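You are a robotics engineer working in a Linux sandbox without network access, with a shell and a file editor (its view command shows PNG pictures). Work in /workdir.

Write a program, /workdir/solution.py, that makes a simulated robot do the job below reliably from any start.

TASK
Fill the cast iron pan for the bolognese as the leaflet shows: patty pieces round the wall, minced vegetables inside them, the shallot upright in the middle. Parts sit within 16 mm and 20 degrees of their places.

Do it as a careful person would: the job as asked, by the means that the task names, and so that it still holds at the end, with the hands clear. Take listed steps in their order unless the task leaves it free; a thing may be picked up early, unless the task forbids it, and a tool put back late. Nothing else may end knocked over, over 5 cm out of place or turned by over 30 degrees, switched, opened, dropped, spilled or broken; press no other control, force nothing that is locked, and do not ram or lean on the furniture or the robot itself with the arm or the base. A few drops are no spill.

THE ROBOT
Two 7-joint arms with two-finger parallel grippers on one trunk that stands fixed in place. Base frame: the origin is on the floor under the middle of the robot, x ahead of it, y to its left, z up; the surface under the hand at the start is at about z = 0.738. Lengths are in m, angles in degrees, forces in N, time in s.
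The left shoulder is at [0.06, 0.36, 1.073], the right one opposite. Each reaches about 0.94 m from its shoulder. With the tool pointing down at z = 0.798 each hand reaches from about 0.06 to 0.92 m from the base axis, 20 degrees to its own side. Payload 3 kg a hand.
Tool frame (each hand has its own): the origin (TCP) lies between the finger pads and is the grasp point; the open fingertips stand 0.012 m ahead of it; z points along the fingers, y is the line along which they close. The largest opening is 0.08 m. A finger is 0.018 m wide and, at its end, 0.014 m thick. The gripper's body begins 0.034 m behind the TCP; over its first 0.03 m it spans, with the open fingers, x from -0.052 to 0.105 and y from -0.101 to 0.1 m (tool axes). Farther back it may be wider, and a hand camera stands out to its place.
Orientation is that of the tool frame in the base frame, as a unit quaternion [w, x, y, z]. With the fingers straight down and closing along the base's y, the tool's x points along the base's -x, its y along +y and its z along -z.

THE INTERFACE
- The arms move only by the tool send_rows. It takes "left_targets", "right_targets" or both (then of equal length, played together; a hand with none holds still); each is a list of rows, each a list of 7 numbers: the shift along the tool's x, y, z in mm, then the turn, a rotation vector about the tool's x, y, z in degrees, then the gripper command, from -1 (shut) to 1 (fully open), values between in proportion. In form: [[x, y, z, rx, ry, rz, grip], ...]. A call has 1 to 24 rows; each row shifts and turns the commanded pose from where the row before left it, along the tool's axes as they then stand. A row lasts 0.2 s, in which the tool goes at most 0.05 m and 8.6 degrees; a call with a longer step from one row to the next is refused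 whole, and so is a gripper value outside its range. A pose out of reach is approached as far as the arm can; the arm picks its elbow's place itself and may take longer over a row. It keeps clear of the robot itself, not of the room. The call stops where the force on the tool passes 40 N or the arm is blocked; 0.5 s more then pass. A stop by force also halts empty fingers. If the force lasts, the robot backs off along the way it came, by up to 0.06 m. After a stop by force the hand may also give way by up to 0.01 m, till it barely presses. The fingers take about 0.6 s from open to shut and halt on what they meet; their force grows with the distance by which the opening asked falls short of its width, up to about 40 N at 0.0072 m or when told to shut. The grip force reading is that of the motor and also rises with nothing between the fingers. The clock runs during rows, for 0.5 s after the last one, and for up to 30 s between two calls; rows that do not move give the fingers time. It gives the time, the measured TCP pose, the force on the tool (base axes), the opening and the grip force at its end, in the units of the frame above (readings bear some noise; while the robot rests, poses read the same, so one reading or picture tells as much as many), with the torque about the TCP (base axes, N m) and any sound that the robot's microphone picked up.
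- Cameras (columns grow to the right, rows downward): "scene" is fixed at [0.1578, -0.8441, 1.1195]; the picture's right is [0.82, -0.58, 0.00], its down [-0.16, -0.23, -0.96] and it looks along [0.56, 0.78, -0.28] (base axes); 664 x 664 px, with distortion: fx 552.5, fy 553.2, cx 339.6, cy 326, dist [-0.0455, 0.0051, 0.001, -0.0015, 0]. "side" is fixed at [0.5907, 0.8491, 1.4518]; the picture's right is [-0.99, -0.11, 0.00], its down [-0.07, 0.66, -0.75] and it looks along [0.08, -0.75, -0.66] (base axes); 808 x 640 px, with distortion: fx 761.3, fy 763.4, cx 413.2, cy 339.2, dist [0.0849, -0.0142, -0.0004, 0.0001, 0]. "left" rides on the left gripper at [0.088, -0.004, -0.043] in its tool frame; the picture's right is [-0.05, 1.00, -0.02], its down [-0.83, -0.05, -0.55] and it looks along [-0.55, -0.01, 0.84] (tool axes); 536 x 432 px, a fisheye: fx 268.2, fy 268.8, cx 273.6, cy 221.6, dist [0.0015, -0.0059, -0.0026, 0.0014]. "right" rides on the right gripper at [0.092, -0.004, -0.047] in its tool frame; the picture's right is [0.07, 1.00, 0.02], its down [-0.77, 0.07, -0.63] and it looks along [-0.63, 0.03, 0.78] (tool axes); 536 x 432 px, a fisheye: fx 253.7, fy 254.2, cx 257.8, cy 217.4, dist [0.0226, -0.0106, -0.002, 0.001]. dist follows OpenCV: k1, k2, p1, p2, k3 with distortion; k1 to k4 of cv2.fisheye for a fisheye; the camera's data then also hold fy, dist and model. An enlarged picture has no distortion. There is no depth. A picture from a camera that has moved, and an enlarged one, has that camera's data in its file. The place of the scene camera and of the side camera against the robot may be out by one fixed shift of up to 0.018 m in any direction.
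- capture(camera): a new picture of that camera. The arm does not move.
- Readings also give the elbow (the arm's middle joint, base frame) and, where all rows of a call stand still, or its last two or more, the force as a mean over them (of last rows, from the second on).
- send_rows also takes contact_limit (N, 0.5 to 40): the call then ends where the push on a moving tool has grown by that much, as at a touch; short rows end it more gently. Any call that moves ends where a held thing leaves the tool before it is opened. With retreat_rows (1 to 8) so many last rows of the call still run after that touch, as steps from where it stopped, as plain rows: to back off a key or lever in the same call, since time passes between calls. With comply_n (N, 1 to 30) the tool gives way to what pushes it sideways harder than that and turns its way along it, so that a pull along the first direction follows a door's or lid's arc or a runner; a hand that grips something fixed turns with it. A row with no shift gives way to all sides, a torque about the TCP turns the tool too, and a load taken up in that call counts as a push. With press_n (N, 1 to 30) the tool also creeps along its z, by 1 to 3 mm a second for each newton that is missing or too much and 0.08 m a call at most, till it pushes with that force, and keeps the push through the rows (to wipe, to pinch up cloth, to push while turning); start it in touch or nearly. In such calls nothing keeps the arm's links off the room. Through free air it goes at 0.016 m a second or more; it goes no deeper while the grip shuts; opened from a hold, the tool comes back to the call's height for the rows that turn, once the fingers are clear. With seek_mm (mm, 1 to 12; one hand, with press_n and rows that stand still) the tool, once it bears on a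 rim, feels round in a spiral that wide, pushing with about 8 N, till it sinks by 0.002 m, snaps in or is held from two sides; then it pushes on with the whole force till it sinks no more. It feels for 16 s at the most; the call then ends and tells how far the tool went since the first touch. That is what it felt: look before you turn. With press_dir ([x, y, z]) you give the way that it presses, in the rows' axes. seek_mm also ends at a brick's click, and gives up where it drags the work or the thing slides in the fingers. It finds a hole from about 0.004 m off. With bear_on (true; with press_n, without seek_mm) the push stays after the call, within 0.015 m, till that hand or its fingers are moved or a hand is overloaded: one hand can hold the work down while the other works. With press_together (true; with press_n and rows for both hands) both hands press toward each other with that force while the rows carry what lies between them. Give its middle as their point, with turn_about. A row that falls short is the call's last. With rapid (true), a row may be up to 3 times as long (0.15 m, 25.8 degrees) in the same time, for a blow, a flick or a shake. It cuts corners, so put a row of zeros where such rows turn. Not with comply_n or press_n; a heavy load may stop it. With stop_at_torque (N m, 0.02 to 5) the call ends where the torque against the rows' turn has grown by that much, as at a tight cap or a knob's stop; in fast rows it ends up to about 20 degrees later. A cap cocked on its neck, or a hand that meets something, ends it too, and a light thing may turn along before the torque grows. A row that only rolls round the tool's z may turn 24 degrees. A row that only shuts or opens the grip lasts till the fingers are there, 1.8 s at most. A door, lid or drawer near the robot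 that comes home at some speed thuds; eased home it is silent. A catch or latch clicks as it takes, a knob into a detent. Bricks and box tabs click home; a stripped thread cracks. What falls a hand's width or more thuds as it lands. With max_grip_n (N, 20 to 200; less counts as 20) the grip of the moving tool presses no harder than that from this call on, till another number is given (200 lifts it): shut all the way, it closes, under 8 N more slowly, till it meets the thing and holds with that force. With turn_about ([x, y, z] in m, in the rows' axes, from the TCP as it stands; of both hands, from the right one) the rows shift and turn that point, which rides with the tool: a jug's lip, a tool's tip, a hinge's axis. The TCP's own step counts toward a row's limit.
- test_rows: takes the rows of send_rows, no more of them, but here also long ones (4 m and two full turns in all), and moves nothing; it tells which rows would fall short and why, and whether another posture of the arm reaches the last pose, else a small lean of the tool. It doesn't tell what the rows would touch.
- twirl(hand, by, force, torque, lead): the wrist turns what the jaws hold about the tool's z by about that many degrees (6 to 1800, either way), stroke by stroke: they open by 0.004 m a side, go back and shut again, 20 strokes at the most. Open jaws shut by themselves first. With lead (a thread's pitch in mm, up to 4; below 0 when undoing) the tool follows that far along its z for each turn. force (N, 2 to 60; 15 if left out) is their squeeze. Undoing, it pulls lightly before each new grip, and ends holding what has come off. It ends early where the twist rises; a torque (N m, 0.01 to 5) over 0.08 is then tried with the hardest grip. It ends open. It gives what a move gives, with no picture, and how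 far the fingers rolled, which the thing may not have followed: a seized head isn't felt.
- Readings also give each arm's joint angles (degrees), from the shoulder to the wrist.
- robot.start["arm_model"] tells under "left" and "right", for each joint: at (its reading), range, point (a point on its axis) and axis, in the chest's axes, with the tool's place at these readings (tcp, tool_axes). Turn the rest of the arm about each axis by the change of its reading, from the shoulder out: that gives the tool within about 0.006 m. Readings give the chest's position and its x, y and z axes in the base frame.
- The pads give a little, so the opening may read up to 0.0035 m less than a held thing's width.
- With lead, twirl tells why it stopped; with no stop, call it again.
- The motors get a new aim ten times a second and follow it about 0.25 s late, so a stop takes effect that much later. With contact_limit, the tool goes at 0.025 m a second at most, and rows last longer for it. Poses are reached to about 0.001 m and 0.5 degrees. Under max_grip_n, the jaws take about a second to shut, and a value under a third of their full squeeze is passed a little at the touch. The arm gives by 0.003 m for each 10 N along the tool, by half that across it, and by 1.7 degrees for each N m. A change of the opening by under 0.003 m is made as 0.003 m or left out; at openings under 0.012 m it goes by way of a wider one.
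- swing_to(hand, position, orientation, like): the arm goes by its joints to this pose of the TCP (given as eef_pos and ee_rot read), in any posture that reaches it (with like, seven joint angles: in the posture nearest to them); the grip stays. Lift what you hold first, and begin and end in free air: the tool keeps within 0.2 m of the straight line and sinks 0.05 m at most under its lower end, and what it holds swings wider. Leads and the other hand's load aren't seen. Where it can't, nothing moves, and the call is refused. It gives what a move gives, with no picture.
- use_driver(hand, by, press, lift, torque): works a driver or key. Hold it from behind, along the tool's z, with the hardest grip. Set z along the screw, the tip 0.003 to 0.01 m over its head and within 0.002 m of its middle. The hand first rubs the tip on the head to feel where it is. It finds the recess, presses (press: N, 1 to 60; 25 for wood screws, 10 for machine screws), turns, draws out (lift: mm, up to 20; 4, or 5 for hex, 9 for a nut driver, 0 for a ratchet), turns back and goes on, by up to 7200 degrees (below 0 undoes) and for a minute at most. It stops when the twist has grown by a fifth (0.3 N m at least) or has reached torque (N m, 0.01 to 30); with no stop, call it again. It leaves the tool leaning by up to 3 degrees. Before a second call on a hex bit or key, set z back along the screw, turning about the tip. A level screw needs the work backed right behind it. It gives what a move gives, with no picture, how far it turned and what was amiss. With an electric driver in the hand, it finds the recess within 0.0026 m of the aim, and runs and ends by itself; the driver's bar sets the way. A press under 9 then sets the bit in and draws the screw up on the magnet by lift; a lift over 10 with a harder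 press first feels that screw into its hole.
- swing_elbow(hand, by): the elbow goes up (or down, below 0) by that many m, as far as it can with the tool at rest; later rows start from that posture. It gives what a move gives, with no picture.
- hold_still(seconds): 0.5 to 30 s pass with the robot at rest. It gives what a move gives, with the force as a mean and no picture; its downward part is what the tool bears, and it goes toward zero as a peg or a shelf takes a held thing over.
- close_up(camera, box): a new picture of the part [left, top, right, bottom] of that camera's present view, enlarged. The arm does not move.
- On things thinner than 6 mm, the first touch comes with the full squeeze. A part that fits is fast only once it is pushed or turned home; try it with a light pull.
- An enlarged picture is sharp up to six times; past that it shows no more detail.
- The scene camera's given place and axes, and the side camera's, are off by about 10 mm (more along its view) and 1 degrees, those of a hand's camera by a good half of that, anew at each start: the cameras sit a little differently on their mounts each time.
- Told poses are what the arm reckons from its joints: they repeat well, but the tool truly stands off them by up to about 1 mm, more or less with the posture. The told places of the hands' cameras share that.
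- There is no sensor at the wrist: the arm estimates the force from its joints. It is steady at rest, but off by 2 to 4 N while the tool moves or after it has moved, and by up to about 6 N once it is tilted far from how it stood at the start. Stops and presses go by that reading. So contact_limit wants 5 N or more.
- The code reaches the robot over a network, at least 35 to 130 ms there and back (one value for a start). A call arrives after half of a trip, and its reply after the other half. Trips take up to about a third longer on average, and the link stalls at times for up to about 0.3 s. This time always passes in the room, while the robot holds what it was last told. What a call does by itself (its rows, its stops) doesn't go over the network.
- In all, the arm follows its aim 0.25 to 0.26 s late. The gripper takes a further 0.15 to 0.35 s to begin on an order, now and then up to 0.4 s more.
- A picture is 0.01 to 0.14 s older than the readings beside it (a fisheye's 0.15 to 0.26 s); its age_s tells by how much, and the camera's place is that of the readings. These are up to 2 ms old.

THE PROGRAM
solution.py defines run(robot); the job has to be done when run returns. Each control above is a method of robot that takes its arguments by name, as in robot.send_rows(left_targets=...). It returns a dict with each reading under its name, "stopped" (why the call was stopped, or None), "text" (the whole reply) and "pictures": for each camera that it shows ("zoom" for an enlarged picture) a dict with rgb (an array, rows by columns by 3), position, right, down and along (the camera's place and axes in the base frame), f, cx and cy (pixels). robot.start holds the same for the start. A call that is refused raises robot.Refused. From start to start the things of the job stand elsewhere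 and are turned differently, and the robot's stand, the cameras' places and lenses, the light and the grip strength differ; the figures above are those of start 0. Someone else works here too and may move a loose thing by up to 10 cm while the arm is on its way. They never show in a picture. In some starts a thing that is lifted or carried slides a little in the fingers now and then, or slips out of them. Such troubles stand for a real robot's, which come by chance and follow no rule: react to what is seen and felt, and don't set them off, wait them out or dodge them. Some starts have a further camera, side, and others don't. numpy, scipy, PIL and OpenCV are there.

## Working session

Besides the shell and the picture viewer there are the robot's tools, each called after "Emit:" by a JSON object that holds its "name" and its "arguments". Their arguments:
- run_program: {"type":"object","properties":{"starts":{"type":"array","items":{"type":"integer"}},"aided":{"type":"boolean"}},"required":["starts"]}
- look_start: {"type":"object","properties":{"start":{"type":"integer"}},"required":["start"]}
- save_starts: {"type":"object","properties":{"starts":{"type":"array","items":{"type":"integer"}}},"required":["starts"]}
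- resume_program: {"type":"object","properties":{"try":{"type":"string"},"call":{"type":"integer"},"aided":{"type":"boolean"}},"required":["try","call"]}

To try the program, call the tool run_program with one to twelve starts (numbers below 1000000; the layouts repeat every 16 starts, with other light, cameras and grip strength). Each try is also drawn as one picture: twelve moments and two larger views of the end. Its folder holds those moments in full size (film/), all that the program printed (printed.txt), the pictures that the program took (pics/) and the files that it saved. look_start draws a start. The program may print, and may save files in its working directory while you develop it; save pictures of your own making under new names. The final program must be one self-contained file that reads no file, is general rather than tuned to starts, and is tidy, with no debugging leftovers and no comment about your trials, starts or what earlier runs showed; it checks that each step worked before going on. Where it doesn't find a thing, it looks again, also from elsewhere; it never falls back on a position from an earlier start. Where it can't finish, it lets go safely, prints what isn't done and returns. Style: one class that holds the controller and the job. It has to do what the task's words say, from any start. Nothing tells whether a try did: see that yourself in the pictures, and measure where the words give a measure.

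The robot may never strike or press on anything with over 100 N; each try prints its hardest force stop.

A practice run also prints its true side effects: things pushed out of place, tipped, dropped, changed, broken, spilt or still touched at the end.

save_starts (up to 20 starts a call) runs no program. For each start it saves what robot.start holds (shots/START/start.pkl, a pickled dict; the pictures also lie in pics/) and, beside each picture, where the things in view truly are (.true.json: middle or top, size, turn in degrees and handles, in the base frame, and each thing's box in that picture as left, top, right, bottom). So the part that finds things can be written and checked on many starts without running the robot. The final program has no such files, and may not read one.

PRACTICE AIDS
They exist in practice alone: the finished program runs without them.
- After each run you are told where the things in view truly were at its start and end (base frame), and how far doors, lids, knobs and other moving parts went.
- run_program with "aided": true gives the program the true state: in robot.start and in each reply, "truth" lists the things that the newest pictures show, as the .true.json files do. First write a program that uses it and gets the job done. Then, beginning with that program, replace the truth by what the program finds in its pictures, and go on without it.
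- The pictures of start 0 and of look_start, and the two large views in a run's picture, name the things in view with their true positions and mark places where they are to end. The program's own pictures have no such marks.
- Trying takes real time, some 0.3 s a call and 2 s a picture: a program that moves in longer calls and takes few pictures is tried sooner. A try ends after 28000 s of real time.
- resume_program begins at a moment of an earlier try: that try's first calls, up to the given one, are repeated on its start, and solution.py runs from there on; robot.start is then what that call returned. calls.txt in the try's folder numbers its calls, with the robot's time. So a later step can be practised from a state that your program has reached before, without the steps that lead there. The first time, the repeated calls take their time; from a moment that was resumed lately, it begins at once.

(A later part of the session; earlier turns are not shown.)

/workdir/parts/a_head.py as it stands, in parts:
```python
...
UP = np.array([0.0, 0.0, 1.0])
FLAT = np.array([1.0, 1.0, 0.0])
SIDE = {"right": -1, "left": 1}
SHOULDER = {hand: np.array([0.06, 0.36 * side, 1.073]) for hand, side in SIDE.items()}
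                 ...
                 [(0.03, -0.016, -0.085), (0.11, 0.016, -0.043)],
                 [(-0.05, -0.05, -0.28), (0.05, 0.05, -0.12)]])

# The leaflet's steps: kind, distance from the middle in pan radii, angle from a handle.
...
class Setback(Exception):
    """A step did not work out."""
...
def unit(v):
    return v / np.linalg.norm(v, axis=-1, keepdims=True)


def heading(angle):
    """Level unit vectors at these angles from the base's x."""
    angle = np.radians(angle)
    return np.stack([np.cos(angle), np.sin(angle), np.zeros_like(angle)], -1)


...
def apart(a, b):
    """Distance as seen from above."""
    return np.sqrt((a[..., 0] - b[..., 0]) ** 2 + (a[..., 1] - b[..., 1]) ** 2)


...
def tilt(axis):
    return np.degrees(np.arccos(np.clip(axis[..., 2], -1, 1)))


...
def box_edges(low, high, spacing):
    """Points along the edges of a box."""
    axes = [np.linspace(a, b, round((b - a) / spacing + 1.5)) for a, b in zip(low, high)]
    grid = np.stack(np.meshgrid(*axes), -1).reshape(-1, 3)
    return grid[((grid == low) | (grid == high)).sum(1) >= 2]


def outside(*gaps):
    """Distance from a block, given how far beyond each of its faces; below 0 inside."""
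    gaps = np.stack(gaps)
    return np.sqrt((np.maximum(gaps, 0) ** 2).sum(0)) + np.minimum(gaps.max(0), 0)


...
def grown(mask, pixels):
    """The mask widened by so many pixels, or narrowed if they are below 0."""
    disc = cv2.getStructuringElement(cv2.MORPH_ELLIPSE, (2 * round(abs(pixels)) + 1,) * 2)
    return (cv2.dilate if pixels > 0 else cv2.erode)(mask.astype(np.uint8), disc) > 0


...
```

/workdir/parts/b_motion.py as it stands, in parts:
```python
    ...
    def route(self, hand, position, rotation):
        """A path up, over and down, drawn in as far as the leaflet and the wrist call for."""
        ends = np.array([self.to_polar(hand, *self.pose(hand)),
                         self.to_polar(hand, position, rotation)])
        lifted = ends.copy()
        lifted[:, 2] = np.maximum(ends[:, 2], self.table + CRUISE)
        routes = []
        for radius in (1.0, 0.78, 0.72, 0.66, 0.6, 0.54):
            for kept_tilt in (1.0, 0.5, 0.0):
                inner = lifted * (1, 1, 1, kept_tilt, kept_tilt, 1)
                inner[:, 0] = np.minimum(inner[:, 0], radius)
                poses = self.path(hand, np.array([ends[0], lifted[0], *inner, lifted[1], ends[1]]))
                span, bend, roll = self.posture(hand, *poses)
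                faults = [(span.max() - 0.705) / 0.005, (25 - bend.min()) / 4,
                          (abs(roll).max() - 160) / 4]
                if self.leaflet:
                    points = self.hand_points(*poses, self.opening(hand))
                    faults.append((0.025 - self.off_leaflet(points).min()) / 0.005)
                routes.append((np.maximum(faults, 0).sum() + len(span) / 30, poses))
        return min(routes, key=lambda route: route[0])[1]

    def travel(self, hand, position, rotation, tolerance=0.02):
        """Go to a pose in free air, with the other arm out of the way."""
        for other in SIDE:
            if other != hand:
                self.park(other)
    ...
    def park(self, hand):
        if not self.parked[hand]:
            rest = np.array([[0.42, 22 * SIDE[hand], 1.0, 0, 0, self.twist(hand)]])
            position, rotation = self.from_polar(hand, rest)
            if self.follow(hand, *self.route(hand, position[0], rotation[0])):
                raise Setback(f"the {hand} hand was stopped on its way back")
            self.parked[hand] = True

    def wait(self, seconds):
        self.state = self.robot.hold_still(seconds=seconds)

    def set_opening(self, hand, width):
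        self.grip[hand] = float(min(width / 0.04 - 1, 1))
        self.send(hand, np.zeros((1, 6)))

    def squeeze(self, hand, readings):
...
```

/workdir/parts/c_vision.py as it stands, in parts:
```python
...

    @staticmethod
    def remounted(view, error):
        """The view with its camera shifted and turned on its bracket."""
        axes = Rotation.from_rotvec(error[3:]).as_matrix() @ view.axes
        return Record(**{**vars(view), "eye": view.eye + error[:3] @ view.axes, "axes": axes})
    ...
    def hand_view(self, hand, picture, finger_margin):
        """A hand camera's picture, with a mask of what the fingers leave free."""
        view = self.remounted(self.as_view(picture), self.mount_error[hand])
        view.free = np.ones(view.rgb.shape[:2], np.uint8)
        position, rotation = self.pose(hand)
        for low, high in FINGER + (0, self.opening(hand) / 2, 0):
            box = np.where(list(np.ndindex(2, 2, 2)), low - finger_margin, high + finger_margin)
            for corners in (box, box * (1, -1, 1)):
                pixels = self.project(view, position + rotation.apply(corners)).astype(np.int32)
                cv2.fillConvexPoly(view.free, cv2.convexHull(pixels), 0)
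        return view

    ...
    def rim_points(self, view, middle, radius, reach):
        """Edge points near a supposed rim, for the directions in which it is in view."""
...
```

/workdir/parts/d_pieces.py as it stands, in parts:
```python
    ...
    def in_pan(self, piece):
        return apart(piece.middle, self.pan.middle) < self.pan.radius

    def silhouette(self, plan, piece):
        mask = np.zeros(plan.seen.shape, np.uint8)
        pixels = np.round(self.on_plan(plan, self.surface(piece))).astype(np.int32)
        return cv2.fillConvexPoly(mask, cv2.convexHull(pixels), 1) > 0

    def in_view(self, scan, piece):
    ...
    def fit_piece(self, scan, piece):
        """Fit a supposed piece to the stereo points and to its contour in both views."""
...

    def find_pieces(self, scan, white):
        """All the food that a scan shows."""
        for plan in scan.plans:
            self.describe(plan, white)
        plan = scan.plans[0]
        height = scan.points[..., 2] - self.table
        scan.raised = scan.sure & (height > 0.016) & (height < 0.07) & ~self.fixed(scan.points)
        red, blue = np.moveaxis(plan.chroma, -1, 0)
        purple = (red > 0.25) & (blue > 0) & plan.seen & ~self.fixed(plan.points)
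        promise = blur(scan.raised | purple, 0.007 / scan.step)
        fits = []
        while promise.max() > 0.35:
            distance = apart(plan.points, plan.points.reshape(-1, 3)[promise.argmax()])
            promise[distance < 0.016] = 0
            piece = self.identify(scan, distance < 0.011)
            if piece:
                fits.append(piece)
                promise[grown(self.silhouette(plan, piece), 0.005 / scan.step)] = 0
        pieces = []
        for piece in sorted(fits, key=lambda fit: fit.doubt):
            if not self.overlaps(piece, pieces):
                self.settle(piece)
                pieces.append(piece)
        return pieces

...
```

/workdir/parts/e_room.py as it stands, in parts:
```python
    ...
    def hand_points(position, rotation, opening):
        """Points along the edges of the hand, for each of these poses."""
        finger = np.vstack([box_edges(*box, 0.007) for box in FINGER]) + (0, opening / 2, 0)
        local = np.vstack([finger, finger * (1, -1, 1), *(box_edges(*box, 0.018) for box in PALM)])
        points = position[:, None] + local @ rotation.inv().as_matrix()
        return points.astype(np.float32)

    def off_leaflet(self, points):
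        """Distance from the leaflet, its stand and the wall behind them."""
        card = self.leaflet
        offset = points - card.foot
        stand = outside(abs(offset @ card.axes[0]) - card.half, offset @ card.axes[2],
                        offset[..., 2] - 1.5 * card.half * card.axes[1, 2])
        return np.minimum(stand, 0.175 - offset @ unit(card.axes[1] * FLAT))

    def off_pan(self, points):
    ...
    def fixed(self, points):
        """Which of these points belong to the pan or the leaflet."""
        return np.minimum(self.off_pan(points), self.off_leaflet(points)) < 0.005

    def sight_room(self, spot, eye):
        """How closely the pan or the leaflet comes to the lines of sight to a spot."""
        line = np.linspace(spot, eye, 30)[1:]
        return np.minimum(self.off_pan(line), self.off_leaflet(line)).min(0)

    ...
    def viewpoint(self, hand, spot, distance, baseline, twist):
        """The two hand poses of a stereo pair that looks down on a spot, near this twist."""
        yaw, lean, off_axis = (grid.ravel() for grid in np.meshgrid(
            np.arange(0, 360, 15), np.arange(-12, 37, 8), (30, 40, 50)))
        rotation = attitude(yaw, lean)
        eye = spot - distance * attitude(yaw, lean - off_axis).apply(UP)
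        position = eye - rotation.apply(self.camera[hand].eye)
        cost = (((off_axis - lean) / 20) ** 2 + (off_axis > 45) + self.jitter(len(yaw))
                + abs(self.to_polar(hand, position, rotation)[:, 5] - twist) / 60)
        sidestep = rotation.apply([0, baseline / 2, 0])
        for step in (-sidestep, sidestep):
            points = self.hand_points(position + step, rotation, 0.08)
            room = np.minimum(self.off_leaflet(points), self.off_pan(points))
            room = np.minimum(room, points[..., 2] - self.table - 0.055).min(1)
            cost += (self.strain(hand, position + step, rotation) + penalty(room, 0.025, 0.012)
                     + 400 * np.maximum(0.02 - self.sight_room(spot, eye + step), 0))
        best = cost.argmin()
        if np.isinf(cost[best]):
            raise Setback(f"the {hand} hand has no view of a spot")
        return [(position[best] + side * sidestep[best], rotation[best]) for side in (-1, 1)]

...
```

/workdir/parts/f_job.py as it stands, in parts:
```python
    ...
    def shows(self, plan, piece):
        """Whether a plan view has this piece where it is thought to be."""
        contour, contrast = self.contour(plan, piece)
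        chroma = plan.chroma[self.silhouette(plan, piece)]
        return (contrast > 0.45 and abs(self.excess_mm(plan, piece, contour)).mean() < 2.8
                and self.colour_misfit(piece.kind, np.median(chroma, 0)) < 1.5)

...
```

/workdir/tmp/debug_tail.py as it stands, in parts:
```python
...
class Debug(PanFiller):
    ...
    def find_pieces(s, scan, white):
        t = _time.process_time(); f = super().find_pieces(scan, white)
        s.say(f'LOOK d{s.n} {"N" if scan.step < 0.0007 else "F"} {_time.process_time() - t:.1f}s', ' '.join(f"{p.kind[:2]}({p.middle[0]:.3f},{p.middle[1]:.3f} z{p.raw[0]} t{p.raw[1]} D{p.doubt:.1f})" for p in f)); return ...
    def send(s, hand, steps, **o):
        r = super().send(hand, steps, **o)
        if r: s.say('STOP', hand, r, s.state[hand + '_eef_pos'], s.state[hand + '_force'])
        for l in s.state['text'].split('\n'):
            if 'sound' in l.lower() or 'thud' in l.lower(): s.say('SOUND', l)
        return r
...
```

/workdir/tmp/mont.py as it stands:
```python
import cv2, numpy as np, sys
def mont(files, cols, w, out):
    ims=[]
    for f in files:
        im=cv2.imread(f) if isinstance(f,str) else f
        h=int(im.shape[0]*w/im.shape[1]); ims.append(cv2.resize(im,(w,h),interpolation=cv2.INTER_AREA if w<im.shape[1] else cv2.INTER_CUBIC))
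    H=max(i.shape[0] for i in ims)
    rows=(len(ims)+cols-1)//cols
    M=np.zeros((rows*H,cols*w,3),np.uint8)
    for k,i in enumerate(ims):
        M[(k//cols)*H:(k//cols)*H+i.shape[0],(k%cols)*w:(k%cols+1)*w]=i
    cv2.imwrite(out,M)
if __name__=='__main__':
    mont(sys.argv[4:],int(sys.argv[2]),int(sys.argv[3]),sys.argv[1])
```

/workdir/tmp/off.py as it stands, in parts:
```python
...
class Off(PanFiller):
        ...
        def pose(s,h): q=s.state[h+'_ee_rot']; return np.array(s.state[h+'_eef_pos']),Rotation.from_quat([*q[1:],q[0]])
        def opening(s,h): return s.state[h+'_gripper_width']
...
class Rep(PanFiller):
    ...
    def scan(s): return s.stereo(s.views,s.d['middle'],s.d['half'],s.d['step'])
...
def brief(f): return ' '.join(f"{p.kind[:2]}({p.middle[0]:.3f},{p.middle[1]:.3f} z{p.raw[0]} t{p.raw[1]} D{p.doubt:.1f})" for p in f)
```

View /workdir/tmp/m.png

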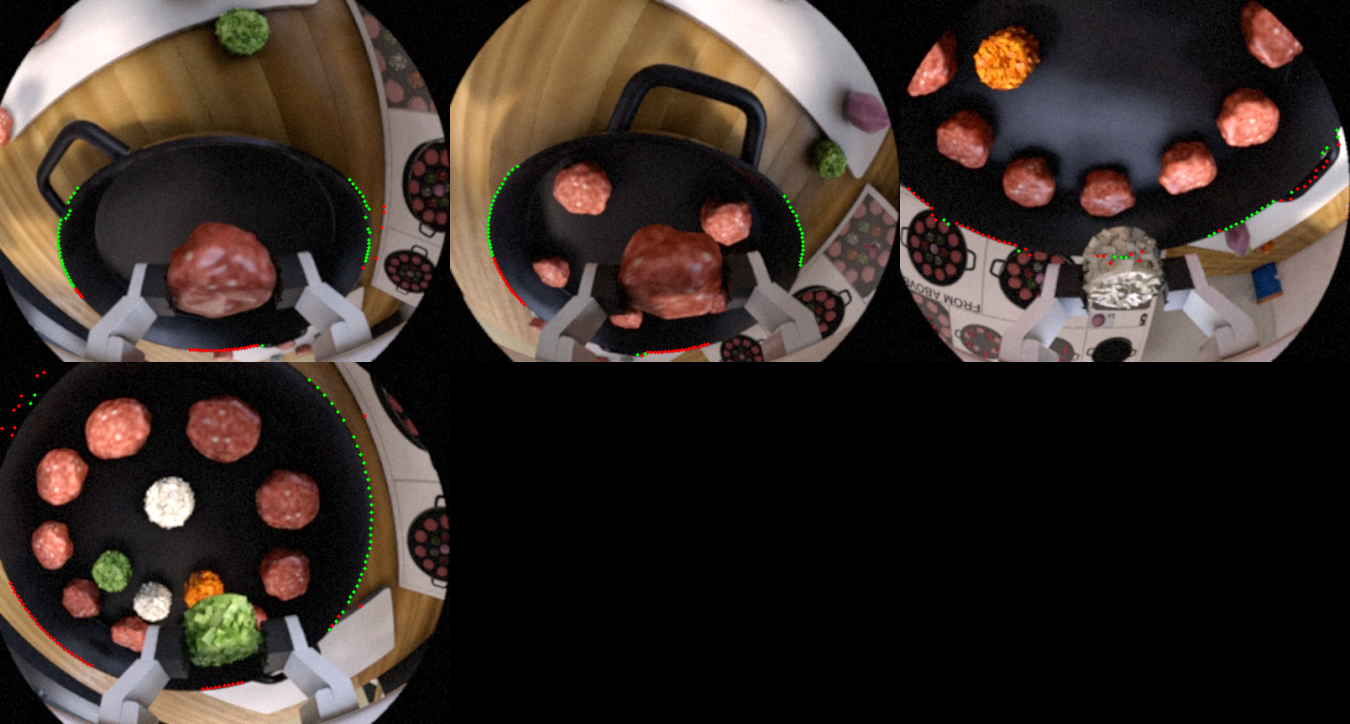

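```bash
cd /workdir; python3 - <<'E'
import re
def sub(f,a,b,n=1):
    s=open(f).read(); assert s.count(a)>=1,(f,a); open(f,'w').write(s.replace(a,b))
A,B,C,D,E_,F=[f'parts/{x}.py' for x in('a_head','b_motion','c_vision','d_pieces','e_room','f_job')]
sub(A,'''                 [(-0.05, -0.05, -0.28), (0.05, 0.05, -0.12)]])
''','''                 [(-0.055, -0.055, -0.3), (0.055, 0.055, -0.12)]])
# The wrist's motor, from the end of the arm: ahead, to the right and along the tool.
WRIST = np.array([(-0.14, -0.06, -0.05), (-0.04, 0.13, 0.05)])
''')
sub(B,'''                if self.leaflet:
                    points = self.hand_points(*poses, self.opening(hand))
                    faults.append((0.025 - self.off_leaflet(points).min()) / 0.005)
                routes.append((np.maximum(faults, 0).sum() + len(span) / 30, poses))
        return min(routes, key=lambda route: route[0])[1]
''','''                if self.leaflet:
                    room = self.off_room(self.hand_points(hand, *poses, self.opening(hand)))
                    if room.min() < min(room[0].min() - 0.002, 0):
                        continue
                    faults.append((0.025 - room.min()) / 0.005)
                routes.append((np.maximum(faults, 0).sum() + len(span) / 30, poses))
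        if not routes:
            raise Setback(f"the {hand} hand has no clear way")
        return min(routes, key=lambda route: route[0])[1]
''')
sub(B,'drawn in as far as the leaflet and the wrist call for','drawn in as far as the room and the wrist call for')
sub(B,'[[0.42, 22 * SIDE[hand]','[[0.38, 24 * SIDE[hand]')
sub(B,'''        self.send(hand, np.zeros((1, 6)))
''','''        if self.send(hand, np.zeros((1, 6))):
            self.wait(1.0)
''')
sub(C,'''        view.free = np.ones(view.rgb.shape[:2], np.uint8)
''','''        view.free = np.ones(view.rgb.shape[:2], np.uint8)
        if view.fisheye is not None:
            rows, columns = np.indices(view.free.shape) - view.middle[::-1, None, None]
            view.free[np.hypot(rows, columns) > 0.51 * view.free.shape[1]] = 0
''')
sub(C,'with a mask of what the fingers leave free','with a mask of what the lens and the fingers leave free')
sub(E_,'''    @staticmethod
    def hand_points(position, rotation, opening):
        """Points along the edges of the hand, for each of these poses."""
''','''    @staticmethod
    def hand_points(hand, position, rotation, opening):
        """Points along the edges of the hand and the wrist, for each of these poses."""
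''')
sub(E_,'''        return points.astype(np.float32)
''','''        along = rotation.apply(UP)
        flange = position - 0.207 * along
        axle = unit(np.cross(along, flange - SHOULDER[hand]))
        frame = np.stack([np.cross(axle, along), axle, along], 1)
        wrist = flange[:, None] + box_edges(*WRIST, 0.1) @ frame
        return np.hstack([points, wrist]).astype(np.float32)
''')
sub(E_,'''    def off_leaflet(self, points):
        """Distance from the leaflet, its stand and the wall behind them."""
        card = self.leaflet
        offset = points - card.foot
        stand = outside(abs(offset @ card.axes[0]) - card.half, offset @ card.axes[2],
                        offset[..., 2] - 1.5 * card.half * card.axes[1, 2])
        return np.minimum(stand, 0.175 - offset @ unit(card.axes[1] * FLAT))
''','''    def off_room(self, points):
        """Distance from the leaflet, the wall and sill behind it, and what flanks the work."""
        card = self.leaflet
        offset = points - card.foot
        left, back, up = (offset @ axis for axis in (card.axes[0], unit(card.axes[1] * FLAT), UP))
        stand = outside(abs(left) - card.half, offset @ card.axes[2],
                        up - 1.5 * card.half * card.axes[1, 2])
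        sill = outside(0.06 - back, 0.22 - up)
        flanks = outside(np.minimum(left + 0.6, 0.75 - left), -0.22 - back)
        return np.min([stand, sill, flanks, 0.175 - back], 0)
''')
sub(E_,'off_leaflet','off_room')
sub(E_,'self.hand_points(position','self.hand_points(hand, position')
sub(E_,'Which of these points belong to the pan or the leaflet','Which of these points belong to the pan or the room')
sub(E_,'How closely the pan or the leaflet comes','How closely the pan or the room comes')
E
cd tmp; cat > t19.py <<'E'
from off import *
out=[]
for f in sorted(glob.glob('/workdir/runs/017*/d*_pan.pkl')):
    o=Rep(f); pan=o.pan; r=[]; view=o.view
    rows, columns = np.indices(view.free.shape) - view.middle[::-1, None, None]
    view.free[np.hypot(rows, columns) > 0.51 * view.free.shape[1]] = 0
    for d in(0*UP,*(0.04*heading(np.arange(0,360,90.))),*(0.08*heading(np.arange(45,360,90.)))):
        edge=o.rim_points(o.view,pan.middle+d,pan.radius,0.025)
        rays=unit(edge-view.eye); keep=rays@unit(o.pose(o.hand)[0]-view.eye)<0.95
        edge,rays=edge[keep],rays[keep]
        on=abs(apart(edge,pan.middle+d)-pan.radius)*-rays[:,2]<0.0035; r.append((len(edge),on.mean() if len(on) else 0))
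    out.append(f"{r[0][0]}:{r[0][1]:.2f}/{max(a[1] for a in r[1:]):.2f}")
print(*out)
E
python3 t19.py
```

```text
48:0.88/0.40 55:0.93/0.58 51:0.76/0.27 55:0.91/0.50 57:0.68/0.29 52:0.88/0.60 48:1.00/0.46 46:0.80/0.27 44:0.93/0.43 46:0.93/0.38 93:0.96/0.46 99:0.90/0.35 49:0.55/0.43 100:0.59/0.38 108:0.86/0.31 59:0.56/0.39 47:0.83/0.38 57:0.96/0.54 56:1.00/0.61 60:1.00/0.52 51:0.78/0.35 45:0.93/0.33 58:0.97/0.67 58:0.95/0.46 61:0.92/0.44 54:1.00/0.60 65:0.97/0.42 54:0.87/0.44 56:0.86/0.42 93:0.91/0.52 63:0.81/0.49 70:0.80/0.55 74:0.88/0.35 66:1.00/0.57 63:0.98/0.63 46:0.96/0.69 53:1.00/0.87 61:0.90/0.34 53:0.89/0.28 51:0.96/0.70 58:0.97/0.26 49:1.00/0.41 54:0.81/0.33 54:0.94/0.38 114:0.96/0.31 113:0.89/0.41 115:0.97/0.67 64:0.78/0.29 76:0.63/0.33 67:0.79/0.32 78:0.92/0.34
```

```bash
cd /workdir; cat > tmp/ed.py <<'E'
def sub(f,a,b,n=1):
    s=open(f).read(); assert s.count(a)>=1,(f,a); open(f,'w').write(s.replace(a,b))
A,B,C,D,E_,F=[f'/workdir/parts/{x}.py' for x in('a_head','b_motion','c_vision','d_pieces','e_room','f_job')]
T='/workdir/tmp/debug_tail.py'
E
cd tmp; python3 - <<'E'
from ed import *
sub(D,'''        fits = []
        while promise.max() > 0.35:
''','''        fits = [self.fit_piece(scan, piece) for piece in self.pieces if self.in_view(scan, piece)]
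        fits = [piece for piece in fits if piece.doubt < 2.3]
        for piece in fits:
            promise[grown(self.silhouette(plan, piece), 0.005 / scan.step)] = 0
        while promise.max() > 0.35:
''')
sub(D,'"""All the food that a scan shows."""','"""All the food that a scan shows: the known pieces anew, then whatever else stands out."""')
E
cat > t21.py <<'E'
from off import *
from multiprocessing import Pool
def one(f):
    o=Rep(f)
    if not o.pan or apart(o.d['middle'],o.pan.middle)>0.12: return
    sc=o.scan(); log=[]; idf=o.identify
    def ident(scan,patch):
        t=time.time(); r=idf(scan,patch); g=scan.plans[0].rgb.max(-1)
        log.append(f"[{np.median(g[patch])/np.median(g[scan.raised]):.1f} {time.time()-t:.1f}s {r and r.kind[:2]+str(round(r.doubt,1))}]"); return r
    o.identify=ident; t=time.time(); ps=o.find_pieces(sc,o.white[o.hand])
    return f"{f[-17:-9]} {'N' if sc.step<0.0007 else 'F'} {time.time()-t:.1f}s {sum(map(o.in_pan,o.pieces))}->{sum(map(o.in_pan,ps))} {''.join(log)} "+brief([p for p in ps if o.in_pan(p) and (p.raw[1]>11 and p.kind!='patty' or abs(p.raw[0])>3 or p.doubt>2.2 or tilt(p.axis)>1)])
if __name__=='__main__':
    with Pool(2) as P:
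        for r in P.map(one,sorted(glob.glob(f'/workdir/runs/{sys.argv[1]}/d*_scan.pkl'))):
            if r: print(r)
E
OMP_NUM_THREADS=1 OPENBLAS_NUM_THREADS=1 python3 t21.py '017_start19[79]' | cut -c1-260
```

```text
197/d013 F 1.7s 1->1 [0.2 0.2s None][1.7 0.0s None][1.8 0.0s None][1.2 0.1s None][1.7 0.2s None][1.5 0.1s None][0.2 0.2s None][1.7 0.2s None][0.0 0.2s pa1.5][1.8 0.0s None][0.5 0.2s None][0.1 0.2s None][0.2 0.0s None] 
197/d017 F 3.6s 2->2 [1.6 0.5s None][1.8 0.7s None][1.4 0.5s None][1.6 0.8s None][0.3 0.0s None][0.2 0.0s None][0.4 0.0s None][0.7 0.0s None][1.0 0.1s None][0.8 0.0s None][0.8 0.0s None][1.0 0.6s None][0.5 0.0s None][0.1 0.1s None][0.3 0.1s None] pa(0.603,0.05
197/d025 F 4.0s 3->3 [0.1 0.7s pa2.2][1.1 0.1s None][0.1 0.0s None][0.2 0.1s None][0.1 0.1s None][1.7 0.1s None][0.1 0.0s None][0.1 0.1s pa1.6][0.1 0.2s pa1.3][0.2 0.2s None][0.2 0.6s None][0.1 0.0s None][0.1 0.4s None][0.0 0.1s pa1.5][0.0 0.6s pa1.8][0.1 0.2s
197/d029 F 8.0s 4->4 [1.5 0.2s None][1.3 0.6s None][1.6 0.1s None][0.1 0.4s None][0.3 0.0s None][0.1 0.7s pa2.2][1.4 0.7s None][0.0 0.0s None][0.1 0.6s None][0.1 0.4s pa2.8][0.3 0.0s None][0.0 0.1s pa1.6][1.2 0.5s None][0.2 0.6s pa2.3][0.0 0.2s pa1.2][0.2 0.4s
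197/d033 F 8.0s 5->5 [0.1 0.4s None][1.5 0.5s None][0.2 0.1s None][0.2 0.0s None][0.0 0.0s None][0.1 0.1s None][0.0 0.3s pa2.9][0.2 0.1s None][0.0 0.4s pa2.9][0.1 0.3s None][0.1 0.4s pa2.0][0.2 0.7s None][0.0 0.1s None][0.2 0.0s None][0.1 0.1s pa1.5][0.1 0.1s 
197/d037 F 8.2s 6->6 [0.1 0.1s None][0.2 0.1s None][0.1 0.1s None][0.1 0.5s None][0.1 0.5s pa1.9][0.1 0.0s None][0.1 0.4s None][0.1 0.4s pa2.3][0.1 0.5s None][0.0 0.1s pa1.5][0.0 0.2s pa1.5][0.3 0.0s None][0.1 0.0s None][0.0 0.1s pa1.4][0.3 0.0s None][1.8 0.0s
197/d041 F 13.2s 7->7 [0.1 0.0s None][0.1 0.1s None][0.1 0.8s None][0.1 0.7s pa1.9][1.7 0.0s None][0.1 0.0s None][1.5 0.2s None][0.4 0.0s None][0.0 0.2s pa1.8][0.3 0.0s None][0.1 0.0s None][0.0 0.7s None][0.4 0.0s None][0.0 0.2s pa1.6][0.1 0.1s None][0.1 0.7s 
197/d045 F 7.5s 8->8 [0.1 0.1s None][0.1 0.0s None][0.0 0.0s None][0.3 0.0s None][0.1 0.0s None][0.5 0.0s None][0.2 0.0s None][0.4 0.1s None][0.0 0.7s pa2.1][0.2 0.6s None][0.3 0.0s None][0.0 0.1s pa1.3][0.1 0.0s None][0.0 0.3s None][0.1 0.0s None][0.0 0.1s pa
197/d049 F 8.6s 9->9 [0.3 0.2s None][0.1 0.6s None][0.1 0.1s None][0.2 0.1s None][0.1 0.3s None][0.5 0.0s None][0.0 0.0s None][0.6 0.0s None][0.1 0.0s None][0.3 0.2s None][0.0 0.4s None][0.0 0.1s pa1.5][0.1 0.0s None][0.0 0.0s None][0.1 0.0s None][0.0 0.6s Non
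197/d055 F 13.0s 10->10 [0.0 0.1s None][0.0 0.1s None][0.1 0.0s None][0.0 0.1s None][0.2 0.2s None][0.1 0.0s None][0.1 0.0s None][0.2 0.0s None][0.1 0.3s None][0.0 0.1s None][0.2 0.0s None][0.1 0.0s None][0.0 0.0s None][0.0 0.0s None][0.2 0.0s None][0.1 0.4s N
197/d059 F 16.7s 11->11 [0.2 0.0s None][0.3 0.8s None][0.1 0.1s None][1.5 0.1s None][0.2 0.0s None][0.1 0.0s None][0.4 0.1s None][0.1 0.6s None][0.0 0.7s None][0.2 0.7s None][0.2 0.6s None][0.4 0.0s None][0.0 0.1s pa1.5][0.2 0.0s None][0.0 0.3s pa1.7][0.3 0.1s
197/d063 F 19.6s 12->12 [0.2 0.7s None][0.1 0.7s None][0.1 0.6s pa2.0][0.1 0.1s None][0.2 0.2s on2.8][0.1 0.7s None][0.2 0.1s None][0.3 0.5s None][0.1 0.1s None][0.1 0.2s None][0.4 0.3s None][0.3 0.0s None][0.0 0.3s pa1.9][0.1 0.4s None][0.1 0.2s None][1.4 0.2
197/d067 F 14.6s 13->13 [0.1 0.1s None][0.1 0.0s None][0.1 0.0s None][0.3 0.6s None][0.4 0.1s None][0.0 0.0s None][0.2 0.1s None][0.2 0.0s None][0.3 0.0s None][0.0 0.7s None][0.1 0.1s None][0.5 0.1s None][0.3 0.1s on1.2][0.2 0.0s None][0.3 0.0s None][0.0 0.1s 
197/d068 N 8.6s 13->4 [1.2 0.5s None][1.1 0.6s None][0.0 0.7s None][0.6 0.1s None][1.2 0.6s None][0.1 0.0s None][0.1 0.1s None][1.3 0.1s None][0.0 0.6s pa2.1][1.4 0.1s None][0.1 0.4s None][0.3 0.0s None][0.1 0.0s None][0.1 0.7s pa3.0][0.1 0.0s None][0.1 0.0s N
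197/d072 F 13.0s 14->14 [0.0 0.1s None][0.0 0.4s None][0.1 0.1s None][0.2 0.0s None][0.1 0.0s None][0.1 0.0s None][0.1 0.0s None][0.1 0.1s on1.7][0.1 0.1s None][0.2 0.0s None][0.1 0.0s None][0.1 0.0s None][0.1 0.0s None][0.3 0.2s None][0.2 0.0s None][0.2 0.1s 
197/d073 N 10.0s 15->6 [1.3 0.6s None][1.5 0.1s None][1.3 0.6s None][1.2 0.6s None][0.0 0.5s None][0.0 0.6s pa3.1][1.3 0.4s None][0.5 0.1s None][0.3 0.0s None][1.4 0.1s None][1.2 0.6s None][0.1 0.8s None][0.1 0.0s None][0.1 0.0s None][0.2 0.2s None][0.2 0.6s N
197/d077 F 12.4s 16->15 [0.1 0.1s None][0.1 0.1s None][0.1 0.1s None][0.1 0.0s None][0.1 0.0s None][0.4 0.2s None][0.4 0.0s None][0.1 0.1s None][0.3 0.1s None][0.1 0.1s None][0.1 0.0s None][0.2 0.2s None][0.1 0.1s on1.3][0.1 0.4s None][0.3 0.0s None][0.1 0.0s 
197/d081 F 13.3s 17->16 [0.1 0.3s None][0.1 0.3s None][0.1 0.3s None][0.2 0.2s None][0.1 0.0s None][0.1 0.2s None][0.3 0.1s None][0.1 0.0s None][0.2 0.0s None][0.1 0.1s None][0.4 0.0s None][0.1 0.0s None][0.3 0.1s None][0.1 0.1s None][0.1 0.4s None][0.3 0.7s N
197/d082 N 7.7s 17->7 [1.3 0.1s None][1.3 0.1s None][1.2 0.1s None][1.2 0.1s None][1.4 0.1s None][0.1 0.1s on0.5][0.5 0.0s None][0.1 0.0s None][1.3 0.0s None][0.1 0.1s None][0.4 0.2s None][0.0 0.2s ce0.6][0.3 0.0s None][0.0 0.1s None][0.0 0.0s None][0.1 0.1s o
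197/d088 F 10.2s 18->17 [0.1 0.1s None][0.2 0.1s None][0.2 0.5s None][0.2 0.6s None][0.2 0.1s None][0.1 0.0s None][0.1 0.0s None][0.3 0.1s None][0.1 0.0s None][0.1 0.1s None][0.5 0.0s None][0.2 0.0s None][0.2 0.0s None][0.0 0.0s None][0.6 0.0s None][0.1 0.1s N
199/d013 F 5.3s 1->1 [1.2 0.2s None][1.2 0.1s None][1.2 0.2s None][1.2 0.4s None][1.0 0.4s None][1.0 0.4s None][1.3 0.1s None][1.3 0.4s None][1.2 0.1s None][1.4 0.4s None][1.0 0.6s None][1.3 0.1s None][0.0 0.2s pa1.2][0.1 0.4s pa2.2][1.0 0.1s None][0.7 0.6s No
199/d017 F 6.9s 2->2 [1.3 0.2s None][1.2 0.4s None][1.2 0.2s None][1.5 0.4s None][1.3 0.4s None][1.3 0.2s None][1.2 0.4s None][0.1 0.3s None][1.4 0.4s None][0.0 0.1s pa1.2][0.2 0.1s pa1.5][0.6 0.0s None][0.7 0.4s None][1.1 0.4s None][0.0 0.7s pa2.2][0.3 0.1s N
199/d021 F 4.9s 3->3 [0.1 0.3s pa2.4][0.2 0.1s None][0.1 0.6s pa2.2][1.8 0.0s None][0.1 0.2s pa1.5][0.1 0.2s None][0.1 0.1s pa1.6][0.1 0.4s pa2.4][0.1 0.1s None][0.0 0.1s pa1.4][1.3 0.2s None][1.7 0.2s None][0.0 0.1s pa1.2][0.9 0.1s None][1.8 0.0s None][0.1 0.
199/d025 F 6.4s 4->4 [0.1 0.3s pa2.8][0.2 0.0s None][0.1 0.0s None][0.2 0.0s None][0.0 0.1s pa1.4][0.0 0.1s pa1.6][0.0 0.7s pa1.8][0.1 0.1s pa1.4][1.5 0.2s None][0.4 0.0s None][0.1 0.2s pa1.1][0.3 0.1s None][0.1 0.4s pa2.1][0.0 0.5s pa2.5][0.2 0.4s pa1.9][0.2 
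199/d029 F 6.8s 5->5 [0.1 0.1s None][0.1 0.4s pa2.6][0.0 0.5s pa2.1][0.2 0.2s pa2.9][0.1 0.3s pa1.7][0.4 0.0s None][0.2 0.0s None][0.1 0.4s pa1.8][1.2 0.3s None][1.5 0.2s None][0.0 0.4s pa2.6][1.2 0.2s None][0.0 0.1s pa1.5][0.1 0.0s None][0.0 0.7s pa1.9][1.3 0
199/d033 F 8.2s 6->6 [0.2 0.0s None][1.5 0.2s None][0.2 0.0s None][0.1 0.3s pa3.0][0.2 0.0s None][0.1 0.0s None][0.1 0.4s pa2.2][0.1 0.1s None][0.0 0.1s None][0.1 0.7s None][0.2 0.0s None][0.0 0.5s pa2.5][0.1 0.3s None][0.0 0.1s pa1.4][0.0 0.1s pa1.5][0.1 0.1s
199/d037 F 4.8s 7->7 [0.2 0.3s None][0.1 0.1s None][0.3 0.0s None][0.0 0.0s None][0.1 0.0s None][0.2 0.1s None][0.0 0.3s pa2.9][0.1 0.1s None][0.0 0.1s pa1.2][0.0 0.4s pa3.2][0.0 0.1s pa1.5][0.0 0.2s pa1.6][0.1 0.0s None][0.3 0.0s None][0.0 0.1s pa1.5][0.0 0.1
199/d043 F 9.9s 8->8 [1.3 0.4s None][0.4 0.2s None][1.3 0.4s None][0.0 0.1s None][1.9 0.0s None][1.9 0.1s None][0.2 0.1s None][0.1 0.3s pa2.6][0.2 0.0s None][1.9 0.0s None][1.9 0.0s None][1.9 0.0s None][0.1 0.0s None][1.9 0.0s None][1.8 0.0s None][0.0 0.4s pa1
199/d047 F 10.1s 9->9 [0.0 0.1s None][0.1 0.1s None][0.2 0.0s None][0.1 0.1s None][0.1 0.0s None][0.1 0.6s None][0.0 0.4s pa2.3][1.4 0.4s None][0.0 0.0s None][0.1 0.1s None][0.0 0.1s pa1.1][0.1 0.1s None][0.1 0.5s pa2.2][0.2 0.0s None][0.1 0.1s None][0.1 0.1s 
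199/d051 F 11.1s 10->10 [0.1 0.4s None][0.1 0.1s None][0.2 0.0s None][1.6 0.2s None][0.1 0.1s None][0.2 0.3s None][0.2 0.3s None][0.0 0.3s pa2.7][0.1 0.0s None][0.3 0.2s None][0.1 0.5s None][0.1 0.3s pa2.4][0.0 0.4s pa1.8][0.1 0.1s None][0.1 0.7s None][0.0 0.5
199/d056 F 14.1s 11->10 [0.1 0.4s None][0.1 0.1s None][0.2 0.3s None][0.1 0.1s None][0.1 0.1s None][1.3 0.2s None][0.2 0.3s None][1.6 0.1s None][0.1 0.1s None][0.2 0.4s None][0.1 0.5s pa2.9][0.3 0.0s None][0.1 0.1s None][0.3 0.0s None][0.3 0.1s None][0.2 0.1s 
199/d060 F 10.2s 12->12 [0.1 0.5s None][0.1 0.1s None][0.2 0.4s None][0.3 0.1s None][0.2 0.0s None][0.2 0.0s None][0.1 0.1s None][0.3 0.0s None][0.1 0.1s None][0.4 0.0s None][0.2 0.0s None][0.1 0.1s None][0.1 0.0s None][0.1 0.0s None][0.0 0.3s pa2.6][0.1 0.1s 
199/d061 N 6.4s 12->3 [1.2 0.4s None][1.1 0.1s None][1.3 0.4s None][0.9 0.4s None][1.1 0.4s None][1.0 0.4s None][0.9 0.1s None][0.1 0.0s None][0.1 0.5s pa3.0][0.7 0.3s None][0.4 0.3s None][0.0 0.6s None][0.1 0.1s pa1.4][0.1 0.0s None][0.5 0.2s None][0.0 0.4s N
199/d065 F 10.2s 13->13 [1.5 0.4s None][0.1 0.4s None][0.1 0.6s None][0.2 0.0s None][0.1 0.1s None][0.4 0.2s None][0.2 0.2s None][1.3 0.4s None][0.1 0.1s None][1.4 0.4s None][0.1 0.1s None][0.2 0.0s None][0.2 0.0s None][0.0 0.1s pa1.3][0.2 0.0s None][0.1 0.3s 
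199/d069 F 8.5s 14->14 [0.0 0.1s None][0.1 0.0s None][0.1 0.1s None][1.3 0.4s on1.9][0.1 0.0s None][0.1 0.1s None][0.0 0.3s None][0.2 0.0s None][0.3 0.0s None][0.2 0.0s None][0.1 0.0s None][0.1 0.0s None][0.0 0.2s pa1.4][0.1 0.1s None][0.3 0.0s None][0.2 0.1s 
199/d073 F 11.9s 15->15 [0.4 0.0s None][0.3 0.0s None][0.2 0.2s None][0.4 0.0s None][0.6 0.0s None][0.0 0.8s pa2.1][0.2 0.0s None][0.4 0.0s None][1.5 0.2s None][0.1 0.3s pa2.9][0.3 0.4s None][0.0 0.5s pa1.8][0.4 0.0s None][0.0 0.1s pa1.6][0.3 0.2s on2.3][0.4 0
199/d074 F 11.8s 15->15 [1.6 0.1s ca0.9][0.1 0.0s None][0.6 0.0s None][0.3 0.0s None][0.2 0.0s None][0.5 0.2s None][0.2 0.3s None][0.3 0.4s None][0.2 0.3s pa3.1][0.0 0.5s pa2.2][1.5 0.2s None][0.3 0.2s pa2.6][0.0 0.1s pa1.4][0.0 0.5s pa1.7][1.1 0.0s None][0.4 
199/d078 F 10.1s 16->16 [0.2 0.1s on1.0][0.2 0.3s None][0.4 0.0s None][0.0 0.3s pa2.2][0.0 0.1s pa1.5][0.2 0.2s None][0.2 0.0s None][0.0 0.1s pa1.4][0.0 0.1s pa1.6][0.2 0.2s None][0.4 0.2s None][0.1 0.2s None][0.5 0.7s None][0.3 0.1s on1.7][0.0 0.1s pa1.5][0.2
199/d082 F 14.9s 17->17 [0.1 0.0s None][0.1 0.0s None][0.0 0.1s None][0.1 0.1s None][0.1 0.1s None][0.1 0.0s None][0.1 0.1s None][0.2 0.0s None][0.1 0.2s None][0.1 0.0s None][0.3 0.0s None][1.2 0.0s None][0.2 0.0s None][0.1 0.1s None][0.2 0.1s None][0.2 0.6s N
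199/d083 F 18.2s 17->18 [1.2 0.5s sh2.0][0.3 0.5s None][0.5 0.2s None][0.5 0.0s None][0.6 0.1s None][0.3 0.0s None][0.3 0.4s pa2.6][0.3 0.2s None][0.1 0.1s None][0.1 0.5s None][0.5 0.7s None][0.1 0.1s None][0.4 0.0s None][0.2 0.0s None][0.2 0.1s None][0.6 0.2s
199/d084 F 20.0s 18->17 [1.8 0.1s pa1.2][1.3 0.5s sh1.9][0.2 0.0s None][0.3 0.0s None][0.5 0.3s None][0.3 0.2s None][0.1 0.0s None][0.3 0.3s None][0.5 0.0s None][0.1 0.1s None][0.6 0.2s None][0.5 0.5s None][0.4 0.1s None][0.1 0.4s None][0.4 0.4s None][1.0 0.0s
```

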